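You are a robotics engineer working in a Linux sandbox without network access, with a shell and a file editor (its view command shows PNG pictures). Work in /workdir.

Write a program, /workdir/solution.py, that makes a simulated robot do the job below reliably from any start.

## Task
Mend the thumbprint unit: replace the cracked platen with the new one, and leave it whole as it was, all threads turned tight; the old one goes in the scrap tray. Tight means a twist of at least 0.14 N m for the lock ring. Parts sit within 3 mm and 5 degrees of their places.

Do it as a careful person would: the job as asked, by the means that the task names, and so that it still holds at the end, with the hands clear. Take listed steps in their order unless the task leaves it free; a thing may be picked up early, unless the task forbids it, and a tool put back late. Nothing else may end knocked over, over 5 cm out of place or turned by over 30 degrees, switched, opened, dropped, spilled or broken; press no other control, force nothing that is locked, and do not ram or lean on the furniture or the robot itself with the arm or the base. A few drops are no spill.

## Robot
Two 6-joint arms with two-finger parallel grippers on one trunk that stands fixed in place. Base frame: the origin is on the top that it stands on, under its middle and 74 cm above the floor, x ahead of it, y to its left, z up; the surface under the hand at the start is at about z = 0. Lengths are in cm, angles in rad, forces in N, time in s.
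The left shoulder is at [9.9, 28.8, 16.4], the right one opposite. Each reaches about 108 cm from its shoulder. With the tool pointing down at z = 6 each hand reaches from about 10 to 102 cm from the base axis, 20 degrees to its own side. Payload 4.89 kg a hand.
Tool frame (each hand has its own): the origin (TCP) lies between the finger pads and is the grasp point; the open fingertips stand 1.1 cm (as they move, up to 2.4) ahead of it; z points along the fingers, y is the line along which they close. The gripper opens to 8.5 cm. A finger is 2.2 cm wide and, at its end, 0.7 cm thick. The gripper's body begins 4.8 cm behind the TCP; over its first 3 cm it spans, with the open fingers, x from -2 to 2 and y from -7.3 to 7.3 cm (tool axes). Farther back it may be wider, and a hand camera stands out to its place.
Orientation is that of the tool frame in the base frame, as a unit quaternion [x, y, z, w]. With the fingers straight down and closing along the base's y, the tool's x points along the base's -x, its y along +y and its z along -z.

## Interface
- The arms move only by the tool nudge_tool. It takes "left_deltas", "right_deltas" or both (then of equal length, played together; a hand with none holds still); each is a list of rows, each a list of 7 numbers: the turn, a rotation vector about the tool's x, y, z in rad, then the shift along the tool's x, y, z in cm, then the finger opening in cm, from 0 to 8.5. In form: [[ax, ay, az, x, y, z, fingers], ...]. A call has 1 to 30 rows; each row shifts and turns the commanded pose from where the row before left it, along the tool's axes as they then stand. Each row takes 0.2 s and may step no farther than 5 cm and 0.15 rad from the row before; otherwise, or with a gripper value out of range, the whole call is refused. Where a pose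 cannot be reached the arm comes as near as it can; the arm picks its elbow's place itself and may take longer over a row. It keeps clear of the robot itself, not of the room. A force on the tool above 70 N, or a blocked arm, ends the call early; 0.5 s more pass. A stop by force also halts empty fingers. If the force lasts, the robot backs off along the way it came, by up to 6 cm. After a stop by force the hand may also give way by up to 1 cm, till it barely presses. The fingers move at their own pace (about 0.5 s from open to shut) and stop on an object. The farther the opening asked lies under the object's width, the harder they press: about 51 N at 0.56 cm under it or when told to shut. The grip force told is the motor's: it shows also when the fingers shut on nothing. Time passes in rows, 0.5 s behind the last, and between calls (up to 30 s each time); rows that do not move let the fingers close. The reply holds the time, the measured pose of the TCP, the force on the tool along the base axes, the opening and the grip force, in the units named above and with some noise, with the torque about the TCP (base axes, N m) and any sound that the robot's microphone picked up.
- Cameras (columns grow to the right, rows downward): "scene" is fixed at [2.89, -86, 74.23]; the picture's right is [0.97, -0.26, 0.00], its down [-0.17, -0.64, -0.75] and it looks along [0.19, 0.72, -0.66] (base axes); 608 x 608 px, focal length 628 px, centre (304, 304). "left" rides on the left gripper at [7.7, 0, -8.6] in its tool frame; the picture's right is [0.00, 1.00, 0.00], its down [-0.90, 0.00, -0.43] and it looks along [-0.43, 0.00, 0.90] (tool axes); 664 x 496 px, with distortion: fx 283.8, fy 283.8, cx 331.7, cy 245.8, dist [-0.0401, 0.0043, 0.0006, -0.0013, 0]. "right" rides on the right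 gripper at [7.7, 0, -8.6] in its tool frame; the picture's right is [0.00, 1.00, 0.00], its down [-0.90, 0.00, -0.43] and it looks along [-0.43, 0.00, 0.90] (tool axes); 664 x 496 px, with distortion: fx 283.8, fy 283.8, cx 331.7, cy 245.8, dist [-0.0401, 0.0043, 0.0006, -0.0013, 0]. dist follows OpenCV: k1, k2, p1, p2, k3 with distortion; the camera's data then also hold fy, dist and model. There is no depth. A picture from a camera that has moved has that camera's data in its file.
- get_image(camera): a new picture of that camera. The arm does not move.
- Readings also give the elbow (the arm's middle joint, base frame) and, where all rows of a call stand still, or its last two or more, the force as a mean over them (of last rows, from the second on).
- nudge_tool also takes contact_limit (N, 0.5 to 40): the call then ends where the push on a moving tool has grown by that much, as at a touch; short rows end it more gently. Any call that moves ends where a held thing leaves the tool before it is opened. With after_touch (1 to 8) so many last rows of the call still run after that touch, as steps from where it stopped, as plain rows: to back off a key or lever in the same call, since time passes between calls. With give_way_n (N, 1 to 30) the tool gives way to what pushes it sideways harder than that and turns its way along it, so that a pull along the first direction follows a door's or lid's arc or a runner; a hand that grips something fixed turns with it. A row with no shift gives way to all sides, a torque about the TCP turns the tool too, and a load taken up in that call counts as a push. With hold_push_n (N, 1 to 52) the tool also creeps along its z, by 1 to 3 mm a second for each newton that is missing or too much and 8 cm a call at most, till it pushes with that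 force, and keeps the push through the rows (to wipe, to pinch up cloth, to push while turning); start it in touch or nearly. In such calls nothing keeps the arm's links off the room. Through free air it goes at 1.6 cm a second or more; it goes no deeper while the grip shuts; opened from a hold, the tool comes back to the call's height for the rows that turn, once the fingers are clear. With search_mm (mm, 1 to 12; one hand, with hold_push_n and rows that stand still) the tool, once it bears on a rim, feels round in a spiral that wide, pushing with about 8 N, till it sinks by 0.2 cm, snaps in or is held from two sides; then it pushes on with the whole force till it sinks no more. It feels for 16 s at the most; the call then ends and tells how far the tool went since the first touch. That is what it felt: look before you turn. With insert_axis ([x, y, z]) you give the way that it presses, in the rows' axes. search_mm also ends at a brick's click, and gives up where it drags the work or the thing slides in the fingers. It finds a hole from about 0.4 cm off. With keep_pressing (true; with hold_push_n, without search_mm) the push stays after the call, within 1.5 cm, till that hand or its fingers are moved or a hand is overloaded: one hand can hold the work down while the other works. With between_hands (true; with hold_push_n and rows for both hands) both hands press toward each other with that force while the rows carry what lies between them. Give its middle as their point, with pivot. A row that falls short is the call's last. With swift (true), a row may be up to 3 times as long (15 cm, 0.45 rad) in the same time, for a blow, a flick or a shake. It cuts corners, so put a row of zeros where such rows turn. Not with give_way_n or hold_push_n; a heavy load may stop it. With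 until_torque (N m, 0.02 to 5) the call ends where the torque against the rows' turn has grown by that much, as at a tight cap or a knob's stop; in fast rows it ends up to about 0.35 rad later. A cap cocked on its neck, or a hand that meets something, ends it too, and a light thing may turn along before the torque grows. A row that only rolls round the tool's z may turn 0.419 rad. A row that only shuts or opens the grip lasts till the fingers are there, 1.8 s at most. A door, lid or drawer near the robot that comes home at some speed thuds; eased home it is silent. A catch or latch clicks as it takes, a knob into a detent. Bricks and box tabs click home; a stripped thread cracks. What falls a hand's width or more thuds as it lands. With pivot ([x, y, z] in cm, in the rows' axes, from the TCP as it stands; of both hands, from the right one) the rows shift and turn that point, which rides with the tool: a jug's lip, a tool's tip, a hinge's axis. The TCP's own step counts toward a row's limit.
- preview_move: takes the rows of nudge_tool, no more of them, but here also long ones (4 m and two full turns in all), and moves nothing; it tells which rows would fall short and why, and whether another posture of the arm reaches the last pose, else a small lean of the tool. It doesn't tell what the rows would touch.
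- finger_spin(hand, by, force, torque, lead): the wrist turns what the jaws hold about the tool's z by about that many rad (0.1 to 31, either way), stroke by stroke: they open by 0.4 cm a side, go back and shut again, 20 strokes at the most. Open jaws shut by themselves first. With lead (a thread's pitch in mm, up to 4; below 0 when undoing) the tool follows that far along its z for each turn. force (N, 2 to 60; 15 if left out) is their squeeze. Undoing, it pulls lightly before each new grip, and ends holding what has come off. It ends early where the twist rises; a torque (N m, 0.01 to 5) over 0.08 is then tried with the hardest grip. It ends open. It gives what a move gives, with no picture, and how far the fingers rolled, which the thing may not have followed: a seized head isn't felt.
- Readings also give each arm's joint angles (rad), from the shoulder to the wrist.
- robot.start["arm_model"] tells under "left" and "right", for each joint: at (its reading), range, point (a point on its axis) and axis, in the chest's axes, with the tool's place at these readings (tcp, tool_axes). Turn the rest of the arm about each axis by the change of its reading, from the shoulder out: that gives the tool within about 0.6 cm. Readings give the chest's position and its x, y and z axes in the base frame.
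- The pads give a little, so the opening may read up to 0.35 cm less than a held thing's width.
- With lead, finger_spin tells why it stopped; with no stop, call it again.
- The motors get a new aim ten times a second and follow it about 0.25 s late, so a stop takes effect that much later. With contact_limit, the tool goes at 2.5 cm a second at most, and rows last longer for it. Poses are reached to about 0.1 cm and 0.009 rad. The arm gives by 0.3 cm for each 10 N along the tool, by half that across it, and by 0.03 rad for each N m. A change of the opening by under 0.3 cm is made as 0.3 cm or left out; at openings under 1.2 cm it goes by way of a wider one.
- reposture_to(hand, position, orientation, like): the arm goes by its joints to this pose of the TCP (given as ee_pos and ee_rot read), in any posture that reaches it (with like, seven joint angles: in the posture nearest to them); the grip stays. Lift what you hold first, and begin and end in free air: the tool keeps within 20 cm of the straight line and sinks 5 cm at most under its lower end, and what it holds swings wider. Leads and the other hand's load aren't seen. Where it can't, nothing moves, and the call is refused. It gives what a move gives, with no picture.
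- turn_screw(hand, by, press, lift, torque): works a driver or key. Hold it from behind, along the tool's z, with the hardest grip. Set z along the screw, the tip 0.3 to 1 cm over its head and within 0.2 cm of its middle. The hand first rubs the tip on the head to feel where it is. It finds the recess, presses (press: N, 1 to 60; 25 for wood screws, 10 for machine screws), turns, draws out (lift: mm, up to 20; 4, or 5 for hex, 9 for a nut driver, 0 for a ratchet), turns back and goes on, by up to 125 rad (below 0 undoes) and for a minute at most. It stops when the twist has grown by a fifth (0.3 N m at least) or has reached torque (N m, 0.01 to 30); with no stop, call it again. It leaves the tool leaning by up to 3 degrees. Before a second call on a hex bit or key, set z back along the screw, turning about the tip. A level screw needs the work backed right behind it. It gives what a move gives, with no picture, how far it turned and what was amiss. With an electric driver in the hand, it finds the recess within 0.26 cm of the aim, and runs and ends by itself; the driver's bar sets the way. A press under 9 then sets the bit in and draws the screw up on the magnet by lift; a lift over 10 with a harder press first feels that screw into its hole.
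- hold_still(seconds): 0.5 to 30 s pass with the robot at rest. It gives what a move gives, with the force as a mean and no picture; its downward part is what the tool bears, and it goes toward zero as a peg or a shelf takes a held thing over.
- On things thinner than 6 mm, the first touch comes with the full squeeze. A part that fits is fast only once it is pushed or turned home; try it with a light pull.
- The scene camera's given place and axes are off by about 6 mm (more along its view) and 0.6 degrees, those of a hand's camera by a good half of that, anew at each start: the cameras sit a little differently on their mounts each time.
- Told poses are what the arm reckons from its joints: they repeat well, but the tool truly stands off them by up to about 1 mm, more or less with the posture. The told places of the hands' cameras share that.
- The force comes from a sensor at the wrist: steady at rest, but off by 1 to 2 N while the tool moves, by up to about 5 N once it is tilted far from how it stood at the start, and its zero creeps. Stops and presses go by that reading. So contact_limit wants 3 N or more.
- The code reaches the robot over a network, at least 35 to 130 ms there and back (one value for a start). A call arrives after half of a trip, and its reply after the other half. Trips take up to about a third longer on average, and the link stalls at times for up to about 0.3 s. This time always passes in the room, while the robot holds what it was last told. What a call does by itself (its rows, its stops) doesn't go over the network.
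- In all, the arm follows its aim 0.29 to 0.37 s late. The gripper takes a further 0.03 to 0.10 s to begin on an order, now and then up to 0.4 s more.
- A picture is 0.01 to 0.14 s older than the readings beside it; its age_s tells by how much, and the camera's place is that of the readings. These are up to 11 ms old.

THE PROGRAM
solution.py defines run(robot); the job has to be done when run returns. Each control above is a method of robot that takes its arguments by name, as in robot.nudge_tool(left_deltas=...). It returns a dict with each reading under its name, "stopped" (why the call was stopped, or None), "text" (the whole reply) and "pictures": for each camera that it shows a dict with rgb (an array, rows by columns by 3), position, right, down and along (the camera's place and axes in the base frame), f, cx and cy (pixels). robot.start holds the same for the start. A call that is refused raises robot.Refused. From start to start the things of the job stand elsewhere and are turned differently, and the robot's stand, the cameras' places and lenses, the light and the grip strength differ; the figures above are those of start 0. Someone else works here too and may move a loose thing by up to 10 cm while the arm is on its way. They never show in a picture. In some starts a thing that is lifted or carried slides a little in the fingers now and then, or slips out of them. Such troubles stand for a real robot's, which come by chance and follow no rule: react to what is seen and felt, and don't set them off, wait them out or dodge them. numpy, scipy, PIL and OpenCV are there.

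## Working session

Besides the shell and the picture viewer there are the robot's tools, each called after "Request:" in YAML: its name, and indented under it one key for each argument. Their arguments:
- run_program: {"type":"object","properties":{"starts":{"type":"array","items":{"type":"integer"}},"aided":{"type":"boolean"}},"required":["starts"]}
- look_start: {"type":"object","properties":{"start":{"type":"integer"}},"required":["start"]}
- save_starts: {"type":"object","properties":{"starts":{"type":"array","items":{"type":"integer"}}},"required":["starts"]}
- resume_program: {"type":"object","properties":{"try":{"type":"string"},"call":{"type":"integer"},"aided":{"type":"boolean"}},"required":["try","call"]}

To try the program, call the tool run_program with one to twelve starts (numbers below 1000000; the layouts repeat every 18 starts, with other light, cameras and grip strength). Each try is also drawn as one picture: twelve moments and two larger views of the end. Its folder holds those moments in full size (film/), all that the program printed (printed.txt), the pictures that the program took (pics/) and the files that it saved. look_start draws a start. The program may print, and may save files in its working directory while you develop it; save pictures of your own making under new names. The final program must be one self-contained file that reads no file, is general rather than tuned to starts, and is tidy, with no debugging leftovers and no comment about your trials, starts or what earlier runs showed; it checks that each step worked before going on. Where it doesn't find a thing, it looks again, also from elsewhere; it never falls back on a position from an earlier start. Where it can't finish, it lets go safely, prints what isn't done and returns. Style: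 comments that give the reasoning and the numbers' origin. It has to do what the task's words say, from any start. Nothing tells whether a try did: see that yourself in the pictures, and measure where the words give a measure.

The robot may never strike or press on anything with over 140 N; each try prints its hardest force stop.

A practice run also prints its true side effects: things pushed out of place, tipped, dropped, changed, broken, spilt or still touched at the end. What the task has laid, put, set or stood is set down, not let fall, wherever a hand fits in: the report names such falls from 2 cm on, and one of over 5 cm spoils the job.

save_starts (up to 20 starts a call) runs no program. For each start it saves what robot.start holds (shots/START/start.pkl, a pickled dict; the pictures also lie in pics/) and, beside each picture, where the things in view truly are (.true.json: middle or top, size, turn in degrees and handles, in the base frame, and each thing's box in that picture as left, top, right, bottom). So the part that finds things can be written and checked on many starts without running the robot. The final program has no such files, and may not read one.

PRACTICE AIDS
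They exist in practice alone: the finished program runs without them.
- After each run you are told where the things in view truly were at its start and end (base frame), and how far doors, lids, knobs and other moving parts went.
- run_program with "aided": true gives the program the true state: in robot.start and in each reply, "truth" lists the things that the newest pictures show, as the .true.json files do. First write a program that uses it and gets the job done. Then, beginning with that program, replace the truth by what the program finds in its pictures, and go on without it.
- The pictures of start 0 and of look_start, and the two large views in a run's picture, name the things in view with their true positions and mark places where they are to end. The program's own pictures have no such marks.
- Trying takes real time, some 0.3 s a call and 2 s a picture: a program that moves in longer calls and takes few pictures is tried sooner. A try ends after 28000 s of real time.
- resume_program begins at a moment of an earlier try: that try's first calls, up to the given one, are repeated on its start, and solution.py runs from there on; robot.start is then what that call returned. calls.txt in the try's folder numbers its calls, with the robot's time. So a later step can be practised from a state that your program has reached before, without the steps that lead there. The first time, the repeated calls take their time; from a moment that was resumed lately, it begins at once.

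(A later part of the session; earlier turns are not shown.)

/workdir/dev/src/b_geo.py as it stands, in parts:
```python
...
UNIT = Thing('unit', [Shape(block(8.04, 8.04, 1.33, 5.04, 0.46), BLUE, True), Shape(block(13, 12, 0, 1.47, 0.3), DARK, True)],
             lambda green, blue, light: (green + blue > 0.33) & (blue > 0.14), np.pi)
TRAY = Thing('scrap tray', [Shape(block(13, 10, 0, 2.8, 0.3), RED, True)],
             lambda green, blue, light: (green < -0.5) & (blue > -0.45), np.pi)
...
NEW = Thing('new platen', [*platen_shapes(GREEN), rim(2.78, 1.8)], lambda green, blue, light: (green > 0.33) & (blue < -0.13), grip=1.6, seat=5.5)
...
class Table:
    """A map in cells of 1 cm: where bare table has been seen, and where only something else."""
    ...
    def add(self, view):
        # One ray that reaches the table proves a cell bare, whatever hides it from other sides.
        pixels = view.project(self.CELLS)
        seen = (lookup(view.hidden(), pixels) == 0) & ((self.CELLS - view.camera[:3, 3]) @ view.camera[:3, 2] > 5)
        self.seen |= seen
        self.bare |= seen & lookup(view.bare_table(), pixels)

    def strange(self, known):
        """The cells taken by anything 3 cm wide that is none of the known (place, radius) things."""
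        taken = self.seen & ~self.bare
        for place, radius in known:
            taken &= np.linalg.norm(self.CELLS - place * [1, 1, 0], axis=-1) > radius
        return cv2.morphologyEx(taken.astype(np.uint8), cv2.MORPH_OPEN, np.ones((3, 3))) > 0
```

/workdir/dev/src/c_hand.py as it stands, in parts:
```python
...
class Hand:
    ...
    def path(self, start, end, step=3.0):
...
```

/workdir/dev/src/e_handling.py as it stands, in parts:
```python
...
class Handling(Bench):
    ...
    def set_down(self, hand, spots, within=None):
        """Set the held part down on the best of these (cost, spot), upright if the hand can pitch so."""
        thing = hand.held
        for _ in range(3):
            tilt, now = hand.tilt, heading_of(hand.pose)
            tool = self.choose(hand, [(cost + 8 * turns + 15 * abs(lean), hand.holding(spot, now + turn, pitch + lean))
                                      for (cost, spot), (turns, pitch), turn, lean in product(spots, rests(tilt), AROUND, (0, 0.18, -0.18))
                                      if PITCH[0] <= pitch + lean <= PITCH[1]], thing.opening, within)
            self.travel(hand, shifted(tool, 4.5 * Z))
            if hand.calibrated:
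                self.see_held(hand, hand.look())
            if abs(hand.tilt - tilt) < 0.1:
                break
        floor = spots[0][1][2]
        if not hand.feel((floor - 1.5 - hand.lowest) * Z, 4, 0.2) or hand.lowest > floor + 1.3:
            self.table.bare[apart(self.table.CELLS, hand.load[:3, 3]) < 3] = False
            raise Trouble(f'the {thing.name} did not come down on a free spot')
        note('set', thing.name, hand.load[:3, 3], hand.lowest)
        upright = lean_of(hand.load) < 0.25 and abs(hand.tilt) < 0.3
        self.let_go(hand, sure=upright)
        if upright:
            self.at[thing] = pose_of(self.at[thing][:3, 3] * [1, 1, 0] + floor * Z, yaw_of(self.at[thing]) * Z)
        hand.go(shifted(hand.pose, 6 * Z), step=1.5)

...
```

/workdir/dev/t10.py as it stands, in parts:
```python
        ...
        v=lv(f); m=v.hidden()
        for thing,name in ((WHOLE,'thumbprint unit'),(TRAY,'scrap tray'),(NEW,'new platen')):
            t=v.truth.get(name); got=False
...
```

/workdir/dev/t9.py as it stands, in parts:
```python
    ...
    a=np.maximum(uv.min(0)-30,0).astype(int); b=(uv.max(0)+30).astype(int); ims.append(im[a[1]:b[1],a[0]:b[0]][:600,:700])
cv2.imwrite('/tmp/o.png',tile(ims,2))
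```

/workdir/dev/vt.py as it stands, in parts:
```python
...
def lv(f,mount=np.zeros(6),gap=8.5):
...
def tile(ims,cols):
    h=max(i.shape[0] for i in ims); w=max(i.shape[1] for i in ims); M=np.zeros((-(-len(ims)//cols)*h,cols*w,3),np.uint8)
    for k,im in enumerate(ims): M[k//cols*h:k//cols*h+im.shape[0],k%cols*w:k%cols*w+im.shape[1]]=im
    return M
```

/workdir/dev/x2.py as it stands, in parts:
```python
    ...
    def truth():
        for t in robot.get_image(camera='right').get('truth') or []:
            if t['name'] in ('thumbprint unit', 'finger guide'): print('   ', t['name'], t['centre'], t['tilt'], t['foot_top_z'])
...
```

```bash
cd /workdir; for s in 7 8 12 2; do echo == $s; awk '/STEP put in the new platen/{f=1} f' runs/022_start$s/log.txt | grep -v SHORT | head -32 | cut -c1-200; done
```

```text
== 7
 294.4 c213 STEP put in the new platen
 294.4 c214 chose 79 6.5 [27.88 -4.81  3.34] 0.01 0.25
 301.2 c218   v033 r [27.88 -4.8   7.21] 0.01 unit9.8,-14.7,0.0/y-48 plat28.2,-4.9,0.0 seal26.1,-14.0,0.0 ring18.9,-1.0,0.0 guid-6.9,-15.0,0.0/y-48 old22.4,13.1,-0.1/t90 tray22.0,14.0,0.0
 301.2 c218 see new platen [28.24 -4.92] 4.74 1.89 [0.96]
 311.6 c225 closed new platen 2.81 [-0.1  0.3  0.4]
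 311.6 c226   v034 r [27.74 -4.9   3.29] 0.09 unit9.8,-14.7,0.0/y-48 plat28.2,-4.9,0.0 seal26.1,-14.0,0.0 ring18.9,-1.0,0.0 guid-6.9,-15.0,0.0/y-48 old22.4,13.1,-0.1/t90 tray22.0,14.0,0.0
 311.6 c226 held new platen [-0.   -0.01  0.  ] -14.38
 313.3 c227 pull 0.01 [-0.7  1.2 -0.5]
 317.6 c229 chose 183 4.4 [28.5  -4.04  3.29] 0.09 0.25
 319.7 c231   v035 r [28.46 -4.05  7.77] 0.09 unit9.8,-14.7,0.0/y-48 plat29.0,-4.0,4.5 seal26.1,-14.0,0.0 ring18.9,-1.0,0.0 guid-6.9,-15.0,0.0/y-48 old22.4,13.1,-0.1/t90 tray22.0,14.0,0.0
 319.7 c231 held new platen [-0.04  0.01 -0.  ] -14.38
 325.6 c232 set new platen [29.08 -3.97  0.03] 0.03
 328.6 c235 chose 72 6.5 [28.63 -4.01  3.34] 0.08 0.25
 329.9 c237   v036 r [28.64 -4.02  7.2 ] 0.09 unit9.8,-14.7,0.0/y-48 plat29.0,-4.0,0.0 seal26.1,-14.0,0.0 ring18.9,-1.0,0.0 guid-6.9,-15.0,0.0/y-48 old22.4,13.1,-0.1/t90 tray22.0,14.0,0.0
 329.9 c237 see new platen [29.01 -3.98] 9.75 1.89 [0.95]
 339.6 c244 closed new platen 2.81 [ 0.1 -0.3  1.2]
 339.6 c245   v037 r [28.48 -4.03  3.35] 0.17 unit9.8,-14.7,0.0/y-48 plat29.0,-3.9,0.0 seal26.1,-14.0,0.0 ring18.9,-1.0,0.0 guid-6.9,-15.0,0.0/y-48 old22.4,13.1,-0.1/t90 tray22.0,14.0,0.0
 339.6 c245 held new platen [-0.03 -0.01 -0.  ] -14.67
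 341.2 c246 pull 0.01 [0.3 0.3 0.8]
 345.6 c248 chose 185 4.4 [28.45 -4.08  3.34] 0.17 0.26
 347.6 c250   v038 r [28.42 -4.11  7.8 ] 0.17 unit9.8,-14.7,0.0/y-48 plat29.0,-4.0,4.5 seal26.1,-14.0,0.0 ring18.9,-1.0,0.0 guid-6.9,-15.0,0.0/y-48 old22.4,13.1,-0.1/t90 tray22.0,14.0,0.0
 347.6 c250 held new platen [-0.04  0.01  0.  ] -14.67
 353.5 c251 set new platen [29.01 -3.98  0.02] 0.01
 356.6 c254 chose 69 6.5 [28.57 -4.06  3.34] 0.17 0.25
 358.0 c256   v039 r [28.63 -4.04  7.16] 0.17 unit9.8,-14.7,0.0/y-48 plat29.0,-4.0,0.0 seal26.1,-14.0,0.0 ring18.9,-1.0,0.0 guid-6.9,-15.0,0.0/y-48 old22.4,13.1,-0.1/t90 tray22.0,14.0,0.0
 358.0 c256 see new platen [29.   -3.98] 14.43 1.84 [0.91]
 368.2 c263 closed new platen 2.81 [0.1 0.4 1. ]
 368.2 c264   v040 r [28.6  -4.16  3.32] 0.25 unit9.8,-14.7,0.0/y-48 plat29.0,-4.1,0.0 seal26.1,-14.0,0.0 ring18.9,-1.0,0.0 guid-6.9,-15.0,0.0/y-48 old22.4,13.1,-0.1/t90 tray22.0,14.0,0.0
 368.2 c264 held new platen [ 0.02 -0.01  0.  ] -14.0
 369.9 c265 pull 0.01 [-0.7 -0.1 -0.3]
 374.2 c267 chose 189 4.4 [28.6  -4.1   3.32] 0.25 0.24
 376.3 c269   v041 r [28.58 -4.1   7.75] 0.25 unit9.8,-14.7,0.0/y-48 plat29.0,-4.0,4.4 seal26.1,-14.0,0.0 ring18.9,-1.0,0.0 guid-6.9,-15.0,0.0/y-48 old22.4,13.1,-0.1/t90 tray22.0,14.0,0.0
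== 8
 289.6 c201 STEP put in the new platen
 289.6 c202 chose 24 7.24 [32.62 -2.31  3.18] 1.18 0.5
 296.9 c206   v033 r [32.52 -2.43  7.21] 1.17 unit17.3,-5.9,0.0/y-73 plat32.5,-3.1,0.0 seal22.1,-19.0,0.0 ring14.1,10.0,0.0 guid3.0,-14.0,0.0/y-50 old26.8,19.1,0.2/t90 tray27.0,19.0,0.0
 296.9 c206 see new platen [32.51 -3.11] -2.38 1.64 [0.7, 0.69]
 307.0 c213 closed new platen 2.75 [-0.1  0.3  0.4]
 307.0 c214   v034 r [32.81 -2.32  3.21] 1.13 unit17.3,-5.9,0.0/y-73 plat32.5,-3.1,0.0 seal22.1,-19.0,0.0 ring14.1,10.0,0.0 guid3.0,-14.0,0.0/y-50 old26.8,19.1,0.2/t90 tray27.0,19.0,0.0
 307.0 c214 held new platen [-0.01  0.   -0.  ] 28.49
 308.7 c215 pull 0.01 [ 0.   0.8 -1.1]
 313.1 c217 chose 163 3.35 [33.36  0.76  3.22] 1.13 0.5
 316.7 c221   v035 r [33.37  0.7   7.71] 1.13 unit17.3,-5.9,0.0/y-73 plat33.0,-0.1,4.5 seal22.1,-19.0,0.0 ring14.1,10.0,0.0 guid3.0,-14.0,0.0/y-50 old26.8,19.1,0.2/t90 tray27.0,19.0,0.0
 316.7 c221 held new platen [0.01 0.01 0.  ] 28.49
 322.6 c222 set new platen [32.98 -0.11 -0.02] -0.03
 325.8 c225 chose 27 0.54 [32.98 -0.11 20.  ] -1.57 0.0
 334.1 c230   v036 r [33.03 -0.09 19.98] -1.57 unit17.3,-5.9,0.0/y-73 plat33.0,-0.1,0.0 seal22.1,-19.0,0.0 ring14.1,10.0,0.0 guid3.0,-14.0,0.0/y-50 old26.8,19.1,0.2/t90 tray27.0,19.0,0.0
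 334.1 c231 chose 27 0.3 [32.98 -0.11 20.  ] -0.07 0.0
 338.8 c235   v037 r [33.03 -0.07 19.97] -0.07 unit17.3,-5.9,0.0/y-73 plat33.0,-0.1,0.0 seal22.1,-19.0,0.0 ring14.1,10.0,0.0 guid3.0,-14.0,0.0/y-50 old26.8,19.1,0.2/t90 tray27.0,19.0,0.0
 338.8 c236 chose 27 0.32 [32.98 -0.11 20.  ] 1.53 0.0
 343.6 c240   v038 r [32.99 -0.13 20.01] 1.53 unit17.3,-5.9,0.0/y-73 plat33.0,-0.1,0.0 seal22.1,-19.0,0.0 ring14.1,10.0,0.0 guid3.0,-14.0,0.0/y-50 old26.8,19.1,0.2/t90 tray27.0,19.0,0.0
 343.6 c241 chose 27 0.3 [32.98 -0.11 20.  ] 3.03 0.0
 348.3 c245   v039 r [32.99 -0.11 19.98] 3.03 unit17.3,-5.9,0.0/y-73 plat33.0,-0.1,0.0 seal22.1,-19.0,0.0 ring14.1,10.0,0.0 guid3.0,-14.0,0.0/y-50 old26.8,19.1,0.2/t90 tray27.0,19.0,0.0
 348.3 c246 chose 27 0.92 [32.93  3.82 13.  ] -1.57 0.0
 358.2 c251   v040 r [32.88  3.81 13.08] -1.57 unit17.3,-5.9,0.0/y-73 plat33.0,-0.1,0.0 seal22.1,-19.0,0.0 ring14.1,10.0,0.0 guid3.0,-14.0,0.0/y-50 old26.8,19.1,0.2/t90 tray27.0,19.0,0.0
 358.2 c252 chose 27 0.3 [28.94  0.11 13.  ] -0.07 0.0
 362.8 c256   v041 r [28.95  0.07 12.96] -0.08 unit17.3,-5.9,0.0/y-73 plat33.0,-0.1,0.0 seal22.1,-19.0,0.0 ring14.1,10.0,0.0 guid3.0,-14.0,0.0/y-50 old26.8,19.1,0.2/t90 tray27.0,19.0,0.0
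 362.8 c257 chose 25 3.65 [32.75 -4.17 21.  ] 1.53 0.0
 367.8 c261   v042 r [32.72 -4.03 21.03] 1.53 unit17.3,-5.9,0.0/y-73 plat33.0,-0.1,0.0 seal22.1,-19.0,0.0 ring14.1,10.0,0.0 guid3.0,-14.0,0.0/y-50 old26.8,19.1,0.2/t90 tray27.0,19.0,0.0
 367.8 c262 chose 27 0.3 [36.9  -0.63 13.  ] 3.03 0.0
 372.5 c266   v043 r [36.94 -0.65 12.97] 3.03 unit17.3,-5.9,0.0/y-73 plat33.0,-0.1,0.0 seal22.1,-19.0,0.0 ring14.1,10.0,0.0 guid3.0,-14.0,0.0/y-50 old26.8,19.1,0.2/t90 tray27.0,19.0,0.0
 372.5 c266 measured new platen [32.92 -0.1   2.82] [33.   -0.09  0.08] 0.73 1.65
 372.5 c267 chose 30 7.25 [32.31  0.43  3.26] 2.45 0.5
 379.3 c271   v044 r [32.3   0.34  7.24] 2.45 unit17.3,-5.9,0.0/y-73 plat33.0,-0.1,0.0 seal22.1,-19.0,0.0 ring14.1,10.0,0.0 guid3.0,-14.0,0.0/y-50 old26.8,19.1,0.2/t90 tray27.0,19.0,0.0
 379.3 c271 see new platen [33.01 -0.1 ] -1.93 1.77 [0.99]
== 12
 400.0 c287 STEP put in the new platen
 400.0 c288 chose 46 7.24 [28.76  2.63  3.18] 1.18 0.5
 407.3 c292   v044 r [28.69  2.59  7.16] 1.18 unit13.4,6.7,0.0/y-106 plat28.7,1.8,0.0 seal30.0,11.0,0.0 ring8.1,-14.0,0.0 guid19.0,-9.0,0.0/y100 old21.7,29.0,-0.2/t90 tray22.1,29.0,0.0
 407.3 c292 see new platen [28.68  1.85] -3.05 1.91 [0.96]
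 417.4 c299 closed new platen 2.81 [0.4 0.  0.3]
 417.4 c300   v045 r [29.08  2.56  3.14] 1.13 unit13.4,6.7,0.0/y-106 plat28.7,1.8,0.0 seal30.0,11.0,0.0 guid19.0,-9.0,0.0/y100 old21.7,29.0,-0.2/t90 tray22.1,29.0,0.0
 417.4 c300 held new platen [0.05 0.02 0.  ] 28.53
 419.0 c301 pull 0.01 [ 0.2 -0.1  0. ]
 423.3 c303 chose 208 3.41 [29.38  0.76  3.12] 1.13 0.5
 426.4 c307   v046 r [29.43  0.73  7.62] 1.13 unit13.4,6.7,0.0/y-106 plat29.1,0.0,4.5/t1 seal30.0,11.0,0.0 ring8.1,-14.0,0.0 guid19.0,-9.0,0.0/y100 old21.7,29.0,-0.2/t90 tray22.1,29.0,0.0
 426.4 c307 held new platen [ 0.01 -0.    0.  ] 28.53
 432.3 c308 set new platen [29.01 -0.09  0.05] 0.04
 435.3 c311 chose 27 0.53 [29.01 -0.09 20.  ] -1.51 0.0
 443.2 c316   v047 r [29.08 -0.04 20.03] -1.51 unit13.4,6.7,0.0/y-106 plat29.0,0.0,0.0 seal30.0,11.0,0.0 ring8.1,-14.0,0.0 guid19.0,-9.0,0.0/y100 old21.7,29.0,-0.2/t90 tray22.1,29.0,0.0
 443.2 c317 chose 26 0.3 [29.01 -0.09 20.  ] -0.01 0.0
 447.5 c321   v048 r [29.05 -0.04 20.  ] -0.02 unit13.4,6.7,0.0/y-106 plat29.0,0.0,0.0 seal30.0,11.0,0.0 guid19.0,-9.0,0.0/y100 old21.7,29.0,-0.2/t90 tray22.1,29.0,0.0
 447.5 c322 chose 27 0.32 [29.01 -0.09 20.  ] 1.59 0.0
 452.0 c326   v049 r [28.95 -0.1  20.  ] 1.59 unit13.4,6.7,0.0/y-106 plat29.0,0.0,0.0 seal30.0,11.0,0.0 ring8.1,-14.0,0.0 guid19.0,-9.0,0.0/y100 old21.7,29.0,-0.2/t90 tray22.1,29.0,0.0
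 452.0 c327 chose 26 0.3 [29.01 -0.09 20.  ] 3.09 0.0
 456.2 c331   v050 r [29.01 -0.1  20.05] 3.08 unit13.4,6.7,0.0/y-106 plat29.0,0.0,0.0 seal30.0,11.0,0.0 ring8.1,-14.0,0.0 guid19.0,-9.0,0.0/y100 old21.7,29.0,-0.2/t90 tray22.1,29.0,0.0
 456.2 c332 chose 27 0.92 [28.69  3.89 13.  ] -1.51 0.0
 465.7 c337   v051 r [28.63  3.87 13.12] -1.5 unit13.4,6.7,0.0/y-106 plat29.0,0.0,0.0 seal30.0,11.0,0.0 ring8.1,-14.0,0.0 guid19.0,-9.0,0.0/y100 old21.7,29.0,-0.2/t90 tray22.1,29.0,0.0
 465.7 c338 chose 25 0.3 [24.93 -0.06 13.  ] -0.01 0.0
 470.0 c342   v052 r [24.95 -0.01 13.01] -0.01 unit13.4,6.7,0.0/y-106 plat29.0,0.0,0.0 seal30.0,11.0,0.0 ring8.1,-14.0,0.0 guid19.0,-9.0,0.0/y100 old21.7,29.0,-0.2/t90 tray22.1,29.0,0.0
 470.0 c343 chose 23 3.18 [29.  -4.1 13. ] 1.59 0.0
 474.4 c347   v053 r [28.98 -4.12 12.96] 1.58 unit13.4,6.7,0.0/y-106 plat29.0,0.0,0.0 seal30.0,11.0,0.0 ring8.1,-14.0,0.0 guid19.0,-9.0,0.0/y100 old21.7,29.0,-0.2/t90 tray22.1,29.0,0.0
 474.4 c348 chose 23 0.3 [32.92 -0.32 13.  ] 3.09 0.0
 483.7 c354   v054 r [32.93 -0.27 12.97] 3.08 unit13.4,6.7,0.0/y-106 plat29.0,0.0,0.0 seal30.0,11.0,0.0 ring8.1,-14.0,0.0 guid19.0,-9.0,0.0/y100 old21.7,29.0,-0.2/t90 tray22.1,29.0,0.0
 483.7 c354 measured new platen [28.99 -0.06  2.77] [28.99 -0.06  0.06] 0.15 1.82
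 483.7 c355 chose 44 7.06 [28.13 -0.15  3.24] 3.24 0.5
 490.1 c359   v055 r [28.16 -0.13  7.23] 3.24 unit13.4,6.7,0.0/y-106 plat29.0,0.0,0.0 seal30.0,11.0,0.0 guid19.0,-9.0,0.0/y100 old21.7,29.0,-0.2/t90 tray22.1,29.0,0.0
 490.1 c359 see new platen [29.   -0.08] -2.62 1.85 [1.0]
== 2
 304.4 c223 STEP put in the new platen
 304.4 c224 chose 46 6.58 [ 35.12 -17.8    3.34] -0.39 0.25
 312.4 c229   v033 r [ 35.06 -17.77   7.13] -0.39 unit22.2,-5.2,0.0/y-98 plat35.9,-18.4,0.0 seal38.0,1.0,0.0 ring7.9,-14.1,0.0 guid26.0,-21.9,0.0/y-98 old17.2,19.0,0.0/t90 tray17.0,19.0,0.0
 312.4 c229 see new platen [ 35.9  -18.39] -1.23 1.67 [0.75, 0.74]
 313.6 c231   v034 r [ 35.49 -18.25   7.13] -0.41 unit22.2,-5.2,0.0/y-98 plat35.9,-18.4,0.0 seal38.0,1.0,0.0 ring7.9,-14.1,0.0 guid26.0,-21.9,0.0/y-98 old17.2,19.0,0.0/t90 tray17.0,19.0,0.0
 313.6 c231 see new platen [ 35.89 -18.4 ] -5.82 1.68 [0.78, 0.78]
 324.1 c238 closed new platen 2.81 [0. 0. 0.]
 324.1 c239   v035 r [ 35.47 -18.13   3.3 ] -0.49 unit22.2,-5.2,0.0/y-98 plat35.9,-18.4,0.0 seal38.0,1.0,0.0 ring7.9,-14.1,0.0 guid26.0,-21.9,0.0/y-98 old17.2,19.0,0.0/t90 tray17.0,19.0,0.0
 324.1 c239 held new platen [-0.04 -0.01  0.  ] -14.24
 325.8 c240 pull 0.01 [-0.2 -0.2 -0.6]
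 330.1 c242 chose 209 3.86 [ 37.58 -11.34   3.29] 0.69 0.25
 335.0 c246   v036 r [ 37.58 -11.35   7.83] 0.68 unit22.2,-5.2,0.0/y-98 plat37.9,-11.0,4.5 seal38.0,1.0,0.0 ring7.9,-14.1,0.0 guid26.0,-21.9,0.0/y-98 old17.2,19.0,0.0/t90 tray17.0,19.0,0.0
 335.0 c246 held new platen [ 0.01  0.01 -0.  ] -14.24
 340.9 c247 set new platen [ 37.94 -11.07   0.02] 0.02
 344.0 c250 chose 31 6.75 [ 37.59 -11.35   3.34] 0.68 0.25
 345.2 c252   v037 r [ 37.63 -11.29   7.22] 0.68 unit22.2,-5.2,0.0/y-98 plat37.9,-11.1,0.0 seal38.0,1.0,0.0 ring7.9,-14.1,0.0 guid26.0,-21.9,0.0/y-98 old17.2,19.0,0.0/t90 tray17.0,19.0,0.0
 345.2 c252 see new platen [ 37.94 -11.09] 57.43 1.82 [0.89]
 355.0 c259 closed new platen 2.81 [-0.2 -0.1  0.6]
 355.0 c260   v038 r [ 37.58 -11.38   3.37] 0.61 unit22.2,-5.2,0.0/y-98 plat37.9,-11.1,0.0 seal38.0,1.0,0.0 ring7.9,-14.1,0.0 guid26.0,-21.9,0.0/y-98 old17.2,19.0,0.0/t90 tray17.0,19.0,0.0
 355.0 c260 held new platen [-0.03  0.01 -0.  ] -14.4
 356.6 c261 pull 0.01 [-0.1 -0.2 -0.6]
 361.0 c263 chose 211 3.65 [ 37.61 -11.29   3.36] 0.61 0.25
 363.0 c265   v039 r [ 37.63 -11.31   7.92] 0.61 unit22.2,-5.2,0.0/y-98 plat38.0,-11.0,4.5 seal38.0,1.0,0.0 ring7.9,-14.1,0.0 guid26.0,-21.9,0.0/y-98 old17.2,19.0,0.0/t90 tray17.0,19.0,0.0
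 363.0 c265 held new platen [ 0.01 -0.   -0.  ] -14.4
 368.8 c266 set new platen [ 38.04 -11.01   0.01] 0.01
 371.9 c269 chose 32 6.89 [ 37.67 -11.26   3.34] 0.61 0.25
 373.2 c271   v040 r [ 37.7  -11.23   7.21] 0.61 unit22.2,-5.2,0.0/y-98 plat38.0,-11.0,0.0 seal38.0,1.0,0.0 ring7.9,-14.1,0.0 guid26.0,-21.9,0.0/y-98 old17.2,19.0,0.0/t90 tray17.0,19.0,0.0
 373.2 c271 see new platen [ 38.01 -11.04] 52.69 1.82 [0.88]
 383.6 c278 closed new platen 2.77 [ 0.  -0.3  0.1]
 383.6 c279   v041 r [ 37.55 -11.27   3.31] 0.53 unit22.2,-5.2,0.0/y-98 plat37.9,-11.0,0.0 seal38.0,1.0,0.0 ring7.9,-14.1,0.0 guid26.0,-21.9,0.0/y-98 old17.2,19.0,0.0/t90 tray17.0,19.0,0.0
 383.6 c279 held new platen [-0.01  0.   -0.  ] -14.46
 385.3 c280 pull 0.01 [ 0.  -0.3 -0.2]
```

```bash
cd /workdir && cat > dev/t11.py <<'E'
import sys; sys.path.insert(0,'dev')
from vt import *
import glob,re
ims=[]
for run in sys.argv[1:]:
    log=open(f'runs/{run}/log.txt').read().split('calibrated')[0]
    a,b=log.split('STEP measure the unit')
    n1=[int(x) for x in re.findall(r'  v(\d\d\d)',a)]; n2=[int(x) for x in re.findall(r'  v(\d\d\d)',b)][-8:]
    mount=lv(f'runs/{run}/v{n2[-1]+1:03d}.pkl',None).p['mount']
    T=Table(); truth={}
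    for k in n1+n2:
        v=lv(f'runs/{run}/v{k:03d}.pkl',mount if k in n2 else np.zeros(6)); T.add(v); truth.update(v.truth)
    known=[(np.array(truth[n]['centre']),t.radius+2) for n,t in (('thumbprint unit',UNIT),('scrap tray',TRAY),('platen',NEW))]
    S=T.strange(known+[(np.array([6,42,0]),13),(np.array([6,-42,0]),13),(-2*X,10)])
    im=np.zeros(S.shape+(3,),np.uint8); im[T.seen]=(90,90,90); im[T.bare]=(200,200,200); im[S]=(0,0,255)
    im=cv2.resize(im[::-1,::-1],None,fx=4,fy=4,interpolation=cv2.INTER_NEAREST)
    for p,r in known: cv2.circle(im,(int((60-p[1])*4+2),int((69-p[0])*4+2)),int(r*4),(255,0,0),1)
    cv2.putText(im,run,(5,20),0,0.6,(0,255,0),2); ims.append(im)
cv2.imwrite('/tmp/o.png',tile(ims,3))
E
OMP_NUM_THREADS=1 python3 dev/t11.py $(cd runs; ls -d 022_*)
```

```text
(no output)
```

View /tmp/o.png

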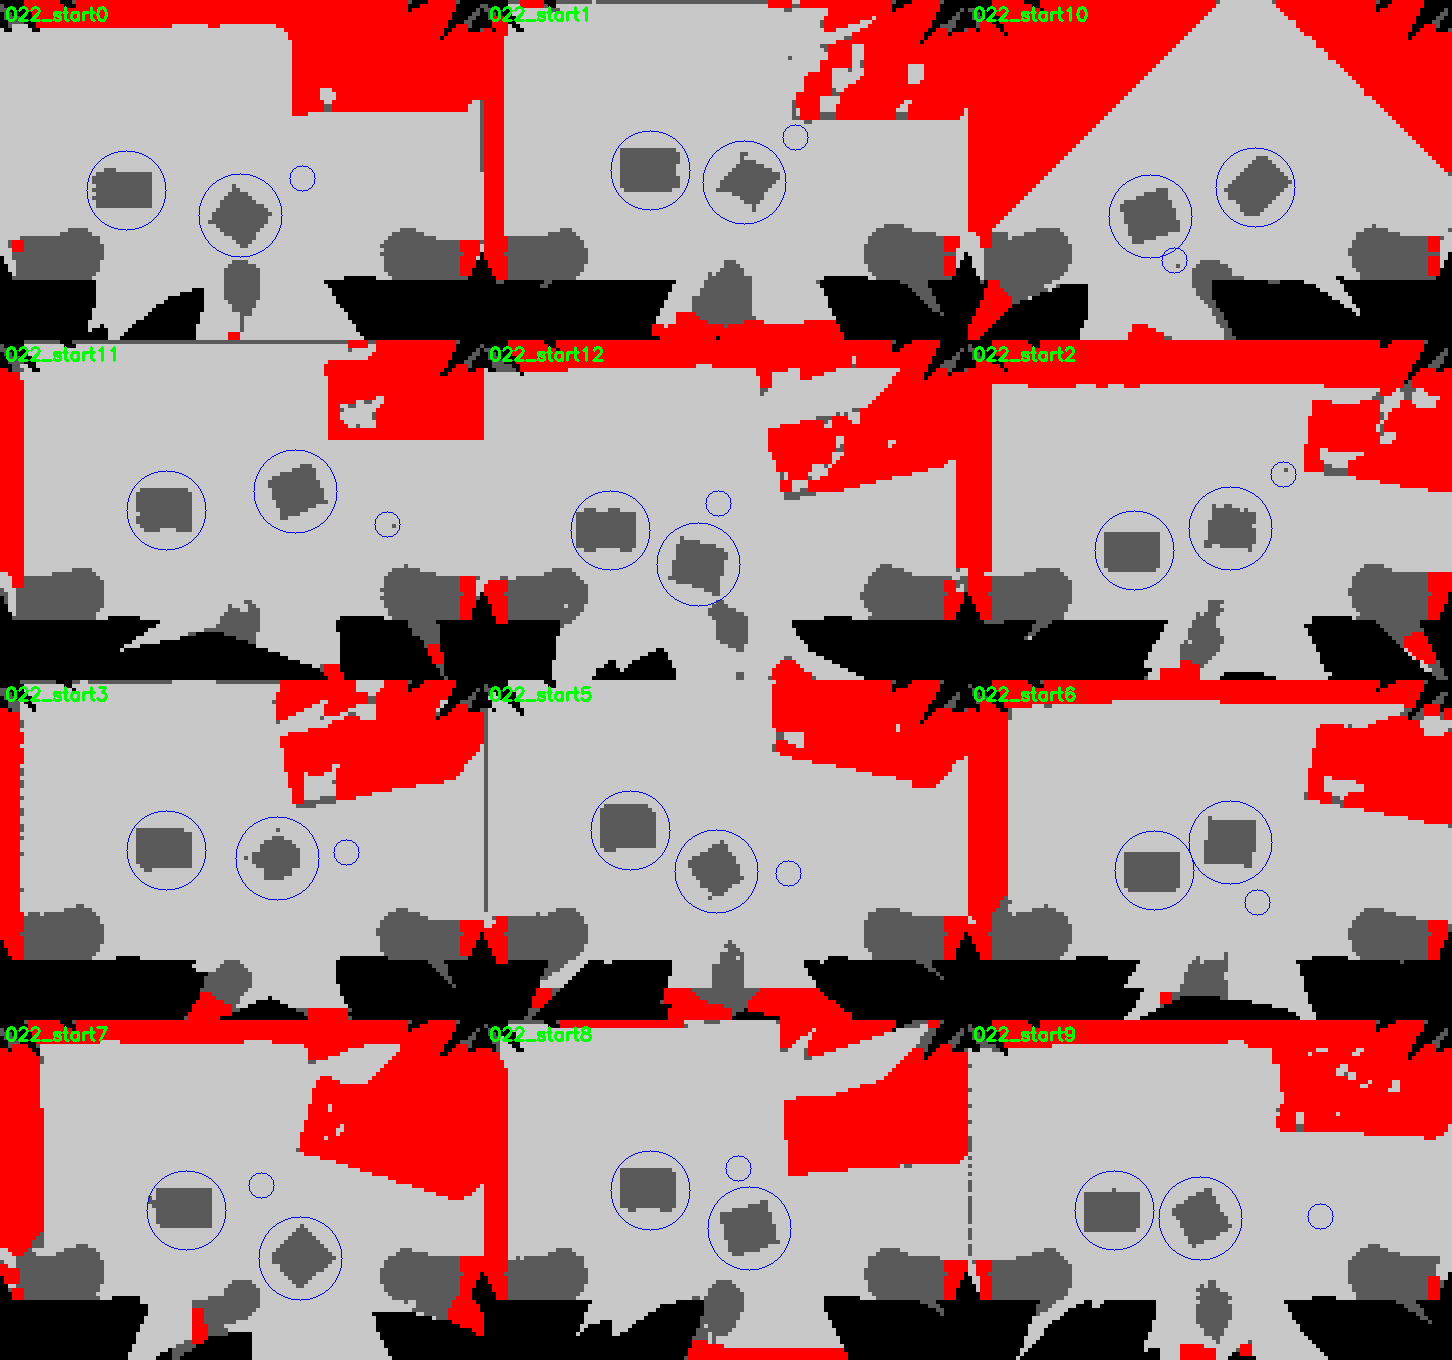

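```bash
cd /workdir && cat > /tmp/q.py <<'E'
import sys; sys.path.insert(0,'dev')
from vt import *
import glob
for s in (8,7,12,2,1,11):
    for f in sorted(glob.glob(f'runs/022_start{s}/v00[0-3].pkl')):
        v=lv(f)
        if 'leaflet' in v.truth: print(s,v.truth['leaflet']); break
E
python3 /tmp/q.py; ls runs/022_start8/film | head -20
```

```text
8 {'name': 'leaflet', 'centre': [41.8, -35.8, 13.3], 'size': [42.0, 19.3, 26.5], 'yaw': -85.0, 'tilt': 0, 'foot_top_z': [0.0, 26.5]}
7 {'name': 'leaflet', 'centre': [39.2, -36.5, 13.3], 'size': [42.0, 19.3, 26.5], 'yaw': -106.0, 'tilt': 0, 'foot_top_z': [0.0, 26.5]}
12 {'name': 'leaflet', 'centre': [42.7, -32.8, 13.3], 'size': [42.0, 19.3, 26.5], 'yaw': -77.0, 'tilt': 0, 'foot_top_z': [0.0, 26.5]}
2 {'name': 'leaflet', 'centre': [42.6, -44.8, 13.3], 'size': [42.0, 19.3, 26.5], 'yaw': -99.0, 'tilt': 0, 'foot_top_z': [0.0, 26.5]}
1 {'name': 'leaflet', 'centre': [49.1, -36.3, 13.3], 'size': [42.0, 19.3, 26.5], 'yaw': -89.0, 'tilt': 0, 'foot_top_z': [0.0, 26.5]}
11 {'name': 'leaflet', 'centre': [53.7, -41.5, 13.3], 'size': [42.0, 19.3, 26.5], 'yaw': -90.0, 'tilt': 0, 'foot_top_z': [0.0, 26.5]}
00_0s.png
01_74s.png
02_165s.png
03_333s.png
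04_639s.png
05_884s.png
06_1091s.png
07_1490s.png
08_2039s.png
09_2514s.png
10_2940s.png
11_3414s.png
```

View /workdir/runs/022_start8/film.png

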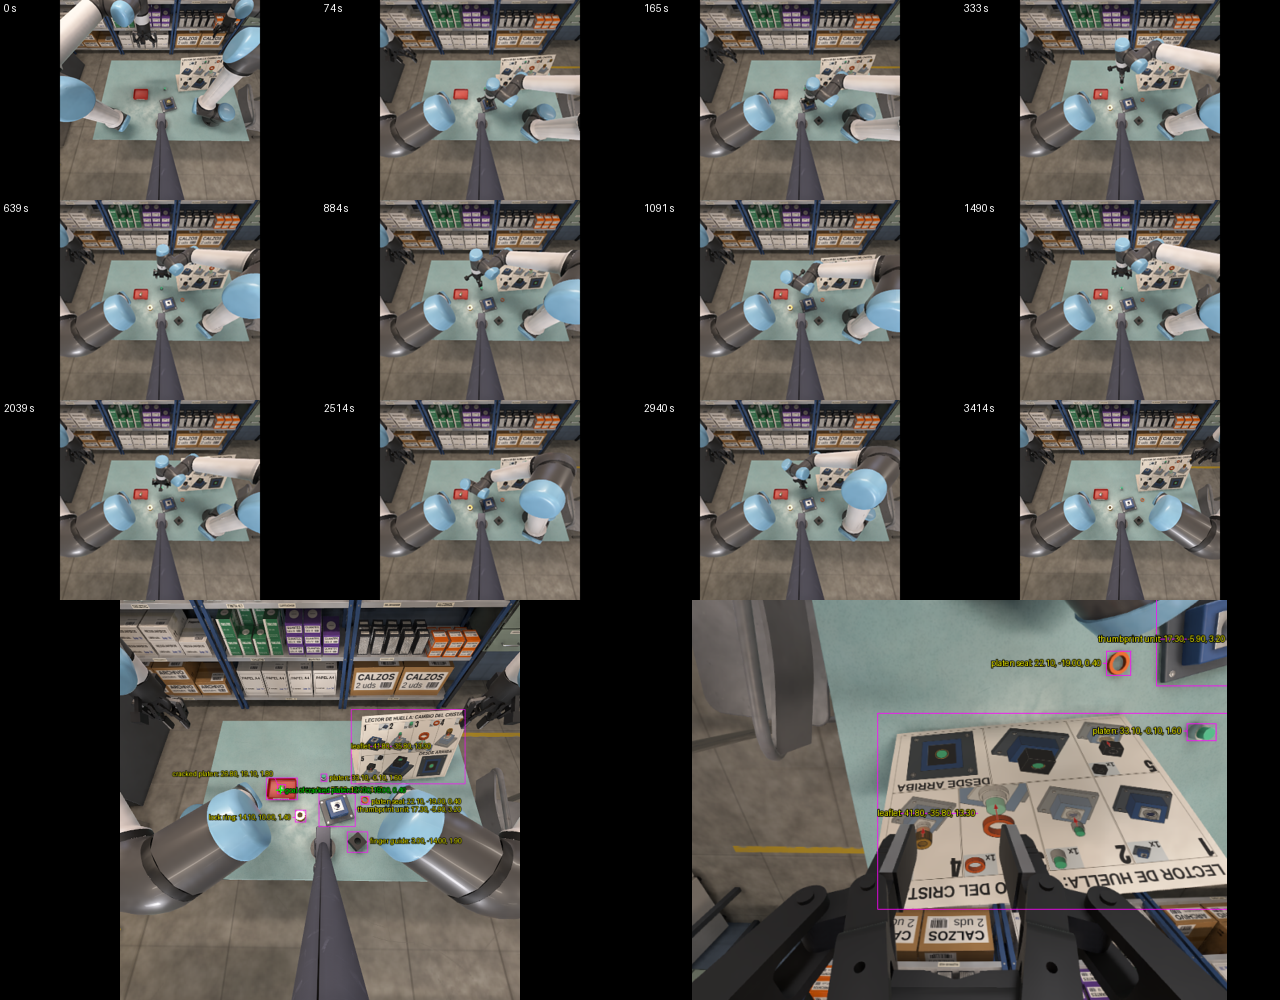

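```bash
cd /workdir && grep -v 'SHORT\|chose' runs/022_start11/log.txt | awk '/STEP put in the new platen/{f=1} f' | grep -v 'could not be' | cut -c1-170 | awk '/ v[0-9]/{ if ($0 !~ /13\.[0-9 ]*\]|20\.[0-9 ]*\]|19\.9|12\.9|21\.[0-9 ]*\]|30\.[0-9 ]*\]/) print; next} {print}' | tail -150
```

```text
1097.1 c820 TROUBLE the new platen slipped out of the fingers
1106.0 c826 find unit [ 31.58 -13.38] 111.08 0.96
1149.2 c867 measured new platen [43.43 -1.09  2.79] [43.45 -1.08  0.09] 0.39 1.77
1155.1 c872 see new platen [43.43 -1.04] -3.23 1.84 [0.93]
1164.7 c879 closed new platen 2.76 [ 0.4 -0.2  2.5]
1164.7 c880 held new platen [ 0.02 -0.01 -0.  ] 14.24
1166.3 c881 pull 0.01 [-0.3  0.6 -0.7]
1172.5 c885 held new platen [-0.49 -0.07  0.77] 14.24
1178.7 c891 held new platen [-0.   -0.01  0.  ] 29.47
1183.3 c892 TROUBLE the new platen did not come down on a free spot
1195.1 c899 find unit [ 31.63 -13.39] 111.05 0.96
1200.9 c904 held new platen [ 0.01 -0.02 -0.  ] 29.47
1205.7 c905 set new platen [41.96 -0.03  1.28] 1.28
1252.8 c949 measured new platen [41.54 -0.6   2.83] [41.55 -0.59  0.11] 0.23 1.79
1258.7 c954 see new platen [41.6 -0.6] -143.42 1.75 [0.81]
1268.8 c961 closed new platen 2.76 [-0.1 -0.3 -0.3]
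1268.8 c962 held new platen [-0.03  0.01  0.  ] 0.29
1270.5 c963 pull 0.01 [ 0.  -0.5 -1. ]
1277.8 c968 held new platen [-0.01 -0.    0.  ] 0.29
1277.8 c968 see unit [ 31.56 -13.37] 110.94 1.84 [1.0]
1277.8 c968 line [-0.07  0.05 -3.5 ]
1283.2 c973 held new platen [ 0.   -0.01 -0.  ] 0.29
1283.2 c973 see unit [ 31.58 -13.35] 110.94 1.82 [0.98]
1283.2 c973 line [ 0.03  0.02 -0.  ]
1293.5 c982 pressed [0.02 0.01 0.25] [0.6 1.3 5.5]
1293.5 c982 lowered new platen 0 [ 31.58 -13.33   5.6 ]
1297.2 c986 see unit [ 31.57 -13.38] 110.97 1.82 [0.99]
1310.9 c998 pressed [-0.04  0.08  0.42] [-2.6 -1.4  6.4]
1310.9 c998 home new platen 0.02
1313.3 c1000 STEP put in the seal
1317.3 c1005 see seal [ 34.01 -30.04] 21.94 1.61 [1.0]
1326.4 c1012 closed seal 3.4 [ 0.5  0.2 -0.1]
1326.4 c1013 held seal [-0.02 -0.   -0.  ] -0.41
1328.1 c1014 pull 0.01 [-0.1  0.4 -0.3]
1335.4 c1019 held seal [-0. -0.  0.] -0.41
1335.4 c1019 see unit [ 31.58 -13.37] 110.89 1.73 [0.88]
1335.4 c1019 line [-0.02  0.07 -1.13]
1340.3 c1024 held seal [-0.  0.  0.] -0.41
1340.3 c1024 see unit [ 31.57 -13.37] 110.83 1.76 [0.9]
1340.3 c1024 line [ 0.06  0.   -0.04]
1364.0 c1045 pressed [0.   0.03 0.13] [-0.7 -1.2 20.9]
1364.0 c1045 lowered seal 0 [ 31.55 -13.34   7.28]
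1367.9 c1049 see unit [ 31.57 -13.35] 110.88 1.73 [0.89]
1393.2 c1071 pressed [0.03 0.   0.4 ] [-1.8  0.2 29.5]
1393.2 c1071 home seal -0.0
1396.2 c1073 STEP put in the lock ring
1400.0 c1078 see lock ring [19.96 -0.97] 36.17 1.78 [0.93]
1407.9 c1083 closed lock ring 4.33 [ 0.2  0.2 -0.1]
1407.9 c1084 held lock ring [-0.03 -0.    0.  ] 0.07
1411.5 c1086 pull 0.01 [-0.4  0.  -2.1]
1418.6 c1091 held lock ring [0.01 0.   0.  ] 0.07
1418.6 c1091 see unit [ 31.58 -13.36] 110.85 1.76 [0.9]
1418.6 c1091 line [ 0.01  0.01 -1.07]
1423.6 c1096   v172 r [ 31.56 -13.4   12.34] 1.94 unit31.5,-13.3,0.0/y-69 plat42.4,5.6,-0.1/t83 seal42.2,5.1,-0.8/t83 ring31.5,-13.3,9.2 guid14.9,-12.0,0.0/y-69 old26.9,1
1423.6 c1096 held lock ring [ 0.   -0.01 -0.  ] 0.07
1423.6 c1096 see unit [ 31.58 -13.36] 110.77 1.77 [0.91]
1423.6 c1096 line [ 0.03  0.01 -0.07]
1449.5 c1119 pressed [-0.03 -0.04  0.57] [-1.8 -1.7  7.5]
1449.5 c1119 lowered lock ring 0 [ 31.53 -13.38   6.02]
1453.4 c1124   v173 r [ 31.56 -13.41   9.18] 2.99 unit31.5,-13.3,0.0/y-69 plat42.4,5.6,-0.1/t83 seal42.2,5.1,-0.8/t83 ring31.5,-13.3,6.0 guid14.9,-12.0,0.0/y-69 old26.9,1
1453.4 c1124 see unit [ 31.56 -13.41] 110.92 1.89 [0.98]
1455.4 c1125 closed lock ring 4.33 [0.1 0.  0.1]
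1455.4 c1126   v174 r [ 31.56 -13.4    9.2 ] 2.99 unit31.5,-13.3,0.0/y-69 plat42.4,5.6,-0.1/t83 seal42.2,5.1,-0.8/t83 ring31.5,-13.3,6.0 guid14.9,-12.0,0.0/y-69 old26.9,1
1455.4 c1126 held lock ring [-0.06  0.    0.  ] -0.02
1457.8 c1128 pressed [0.  0.  0.5] [-2.  -1.5  8.7]
1469.6 c1137 twist 0.29 0.05 [-1.1 -0.6  5.5] 5.96
1478.7 c1143 twist 0.29 0.05 [-1.5 -0.9  5.8] 5.91
1491.0 c1152   v175 r [ 31.52 -13.36   9.02] 2.99 unit31.5,-13.3,0.0/y-69 plat42.4,5.6,-0.1/t83 seal42.2,5.1,-0.8/t83 ring31.5,-13.3,5.9 guid14.9,-12.0,0.0/y-69 old26.9,1
1491.0 c1152 see unit [ 31.55 -13.38] 110.96 1.91 [0.99]
1495.1 c1155 closed lock ring 4.4 [-0.2 -0.2  0.1]
1495.1 c1156   v176 r [ 31.53 -13.38   9.05] 2.99 unit31.5,-13.3,0.0/y-69 plat42.4,5.6,-0.1/t83 seal42.2,5.1,-0.8/t83 ring31.5,-13.3,5.9 guid14.9,-12.0,0.0/y-69 old26.9,1
1495.1 c1156 held lock ring [-0.08  0.    0.  ] 0.11
1496.3 c1157 pressed [0.  0.  0.5] [-1.4 -1.   5.5]
1506.7 c1165 twist 0.3 0.05 [ 3.2 -1.9  1.8] 5.85
1508.2 c1166 twist 0.27 0.05 [ 3.  -2.1  1.6] 5.84
1509.7 c1167 twist 0.27 0.05 [ 3.5 -1.8  1.9] 5.83
1515.7 c1171 twist 0.29 0.05 [ 2.9 -2.   2. ] 5.82
1517.2 c1172 twist 0.27 0.05 [ 3.2 -1.9  2. ] 5.81
1521.8 c1175 twist 0.29 0.05 [ 3.1 -1.5  2.1] 5.79
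1528.5 c1180   v177 r [ 31.5  -13.33   8.88] 2.99 unit31.5,-13.3,0.0/y-69 plat42.4,5.6,-0.1/t83 seal42.2,5.1,-0.8/t83 ring31.5,-13.3,5.8 guid14.9,-12.0,0.0/y-69 old26.9,1
1528.5 c1180 see unit [ 31.56 -13.4 ] 110.92 1.9 [0.98]
1534.8 c1185 closed lock ring 4.35 [ 0.3 -0.2  0.1]
1534.8 c1186   v178 r [ 31.54 -13.38   8.98] 2.99 unit31.5,-13.3,0.0/y-69 plat42.4,5.6,-0.1/t83 seal42.2,5.1,-0.8/t83 ring31.5,-13.3,5.8 guid14.9,-12.0,0.0/y-69 old26.9,1
1534.8 c1186 held lock ring [-0.11  0.01  0.  ] 0.36
1536.0 c1187 pressed [0.  0.  0.5] [-1.3 -1.1  5.8]
1567.8 c1210   v179 r [ 31.55 -13.47   8.85] 2.99 unit31.5,-13.3,0.0/y-69 plat42.4,5.6,-0.1/t83 seal42.2,5.1,-0.8/t83 ring31.5,-13.3,5.7 guid14.9,-12.0,0.0/y-69 old26.9,1
1567.8 c1210 see unit [ 31.53 -13.41] 110.93 1.83 [0.91]
1574.1 c1215 closed lock ring 4.28 [-0.1  0.  -0.3]
1574.1 c1216   v180 r [ 31.46 -13.4    8.77] 2.99 unit31.5,-13.3,0.0/y-69 plat42.4,5.6,-0.1/t83 seal42.2,5.1,-0.8/t83 ring31.5,-13.3,5.7 guid14.9,-12.0,0.0/y-69 old26.9,1
1574.1 c1216 held lock ring [-0.08  0.   -0.  ] 0.23
1576.5 c1218 pressed [0.  0.  0.5] [-2.4 -1.3  8.3]
1597.3 c1233 twist 0.3 0.12 [ 0.7 -4.2  5. ] 5.55
1599.5 c1235 pressed [0.  0.  0.5] [-3.   0.5 13. ]
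1600.9 c1236 twist 0.18 0.21 [-2.8  0.2 13.2] 5.54
1600.9 c1236 pressed [0.  0.  0.5] [-2.8  0.2 13.2]
1602.0 c1237 twist 0.07 0.23 [-3.  -0.5 13. ] 5.54
1602.0 c1237 pressed [0.  0.  0.5] [-3.  -0.5 13. ]
1603.1 c1238 twist 0.04 0.25 [-2.8 -0.4 12.8] 5.54
1607.0 c1242 see unit [ 31.56 -13.43] 110.88 1.93 [1.0]
1620.5 c1254 pressed [-0.01 -0.02  0.32] [-1.3 -0.8  6.5]
1620.5 c1254 home lock ring -0.08
1623.1 c1256 STEP put in the finger guide
1626.9 c1261   v182 r [ 14.85 -12.09   7.84] -1.22 unit31.5,-13.3,0.0/y-69 plat42.4,5.6,-0.1/t83 seal42.2,5.1,-0.8/t83 ring31.5,-13.3,5.6 guid14.9,-12.0,0.0/y-69 old26.9,
1626.9 c1261 see finger guide [ 14.98 -12.  ] 110.87 1.82 [0.99]
1637.6 c1268 closed finger guide 5.47 [ 0.2 -0.4  0.5]
1637.6 c1269   v183 r [ 14.93 -11.93   3.41] -1.21 unit31.5,-13.3,0.0/y-69 plat42.4,5.6,-0.1/t83 seal42.2,5.1,-0.8/t83 ring31.5,-13.3,5.6 guid14.9,-12.0,0.0/y-69 old26.9,
1637.6 c1269 held finger guide [-0.03 -0.01  0.  ] 0.48
1639.3 c1270 pull 0.01 [-0.2 -0.3 -0.5]
1646.6 c1275 held finger guide [ 0.01 -0.    0.  ] 0.48
1646.6 c1275 see unit [ 31.57 -13.43] 110.99 1.93 [1.0]
1646.6 c1275 line [ 0.01 -0.   -1.11]
1651.7 c1280   v185 r [ 31.54 -13.36  12.61] -1.21 unit31.5,-13.3,0.0/y-69 plat42.4,5.6,-0.1/t83 seal42.2,5.1,-0.8/t83 ring31.5,-13.3,5.6 guid31.5,-13.4,9.2/y-69 old26.9,
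1651.7 c1280 held finger guide [-0. -0.  0.] 0.48
1651.7 c1280 see unit [ 31.56 -13.42] 110.95 1.93 [1.0]
1651.7 c1280 line [-0.02  0.04 -0.1 ]
1685.4 c1310 pressed [0.03 0.02 0.63] [-0.9 -0.1  9.1]
1685.4 c1310 lowered finger guide 0 [ 31.62 -13.39   5.48]
1689.1 c1314 see unit [ 31.55 -13.43] 110.95 1.92 [1.0]
1707.1 c1331    SOUND snap
1714.6 c1335 pressed [-0.03 -0.03  0.17] [-7.  -5.3 51.5]
1714.6 c1335 home finger guide -0.23
1714.6 c1336    STOP stopped in row 6 (right hand): the held thing left the tool; the commanded pose is now the measured one
1718.5 c1337 TROUBLE the finger guide sits -2 mm off its place
1724.5 c1343 find unit [ 31.57 -13.42] 110.96 0.86
1753.9 c1369   v192 r [32.54 -9.55 16.1 ] -1.81 unit31.5,-13.3,0.0/y-69 plat42.4,5.6,-0.1/t83 seal42.2,5.1,-0.8/t83 ring31.5,-13.3,5.6 guid31.5,-13.3,5.0/y-70 old26.9,18.
1758.4 c1374   v193 r [ 27.75 -12.15  15.84] -0.32 unit31.5,-13.3,0.0/y-69 plat42.4,5.6,-0.1/t83 seal42.2,5.1,-0.8/t83 ring31.5,-13.3,5.6 guid31.5,-13.3,5.0/y-70 old26.9,
1763.1 c1379   v194 r [ 30.46 -17.19  16.  ] 1.29 unit31.5,-13.3,0.0/y-69 plat42.4,5.6,-0.1/t83 seal42.2,5.1,-0.8/t83 ring31.5,-13.3,5.6 guid31.5,-13.3,5.0/y-70 old26.9,1
1768.9 c1385   v195 r [ 35.29 -14.85  15.94] 2.79 unit31.5,-13.3,0.0/y-69 plat42.4,5.6,-0.1/t83 seal42.2,5.1,-0.8/t83 ring31.5,-13.3,5.6 guid31.5,-13.3,5.0/y-70 old26.9,1
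1768.9 c1385 measured finger guide [ 31.57 -13.42   6.92] [ 31.56 -13.42   5.03] 0.34 1.69
1785.0 c1389 see finger guide [ 31.54 -13.44] 110.28 1.72 [0.95]
1791.1 c1392 closed finger guide 5.47 [-0.2  0.   0.1]
1791.1 c1393   v197 r [ 31.51 -13.42   8.46] 1.92 unit31.5,-13.4,0.0/y-69 plat42.4,5.6,-0.1/t83 seal42.2,5.1,-0.8/t83 ring31.5,-13.4,5.6 guid31.5,-13.4,5.0/y-70 old26.9,1
1791.1 c1393 held finger guide [-0.04 -0.01 -0.  ] -0.24
1792.7 c1394 pull 0.01 [  2.3   1.6 -11.6]
1792.7 c1395    SOUND pop
1795.0 c1395 pull 0.01 [-0.4 -0.3 -0.5]
1797.6 c1398 held finger guide [0.   0.01 0.  ] -0.24
1797.6 c1398 see unit [ 31.53 -13.4 ] 110.82 1.78 [0.95]
1797.6 c1398 line [-0.01 -0.04 -1.09]
1802.7 c1403   v199 r [ 31.45 -13.43  12.55] 1.93 unit31.5,-13.4,0.0/y-69 plat42.4,5.6,-0.1/t83 seal42.2,5.1,-0.8/t83 ring31.5,-13.4,5.6 guid31.4,-13.4,9.1/y-69 old26.9,1
1802.7 c1403 held finger guide [-0. -0. -0.] -0.24
1802.7 c1403 see unit [ 31.49 -13.4 ] 110.84 1.75 [0.92]
1802.7 c1403 line [ 0.06  0.   -0.02]
1838.7 c1435 pressed [-0.01  0.    0.3 ] [-1.2  1.4  8.1]
1838.7 c1435 lowered finger guide 0 [ 31.53 -13.44   5.15]
1842.5 c1439 see unit [ 31.53 -13.4 ] 110.7 1.68 [0.89]
1860.4 c1456    SOUND snap
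1865.4 c1459 pressed [ 0.01 -0.04  0.33] [-2.6 -4.2 47.7]
1865.4 c1459 home finger guide -0.07
1867.3 c1461    STOP stopped in row 3 (right hand): the held thing left the tool; the commanded pose is now the measured one
```

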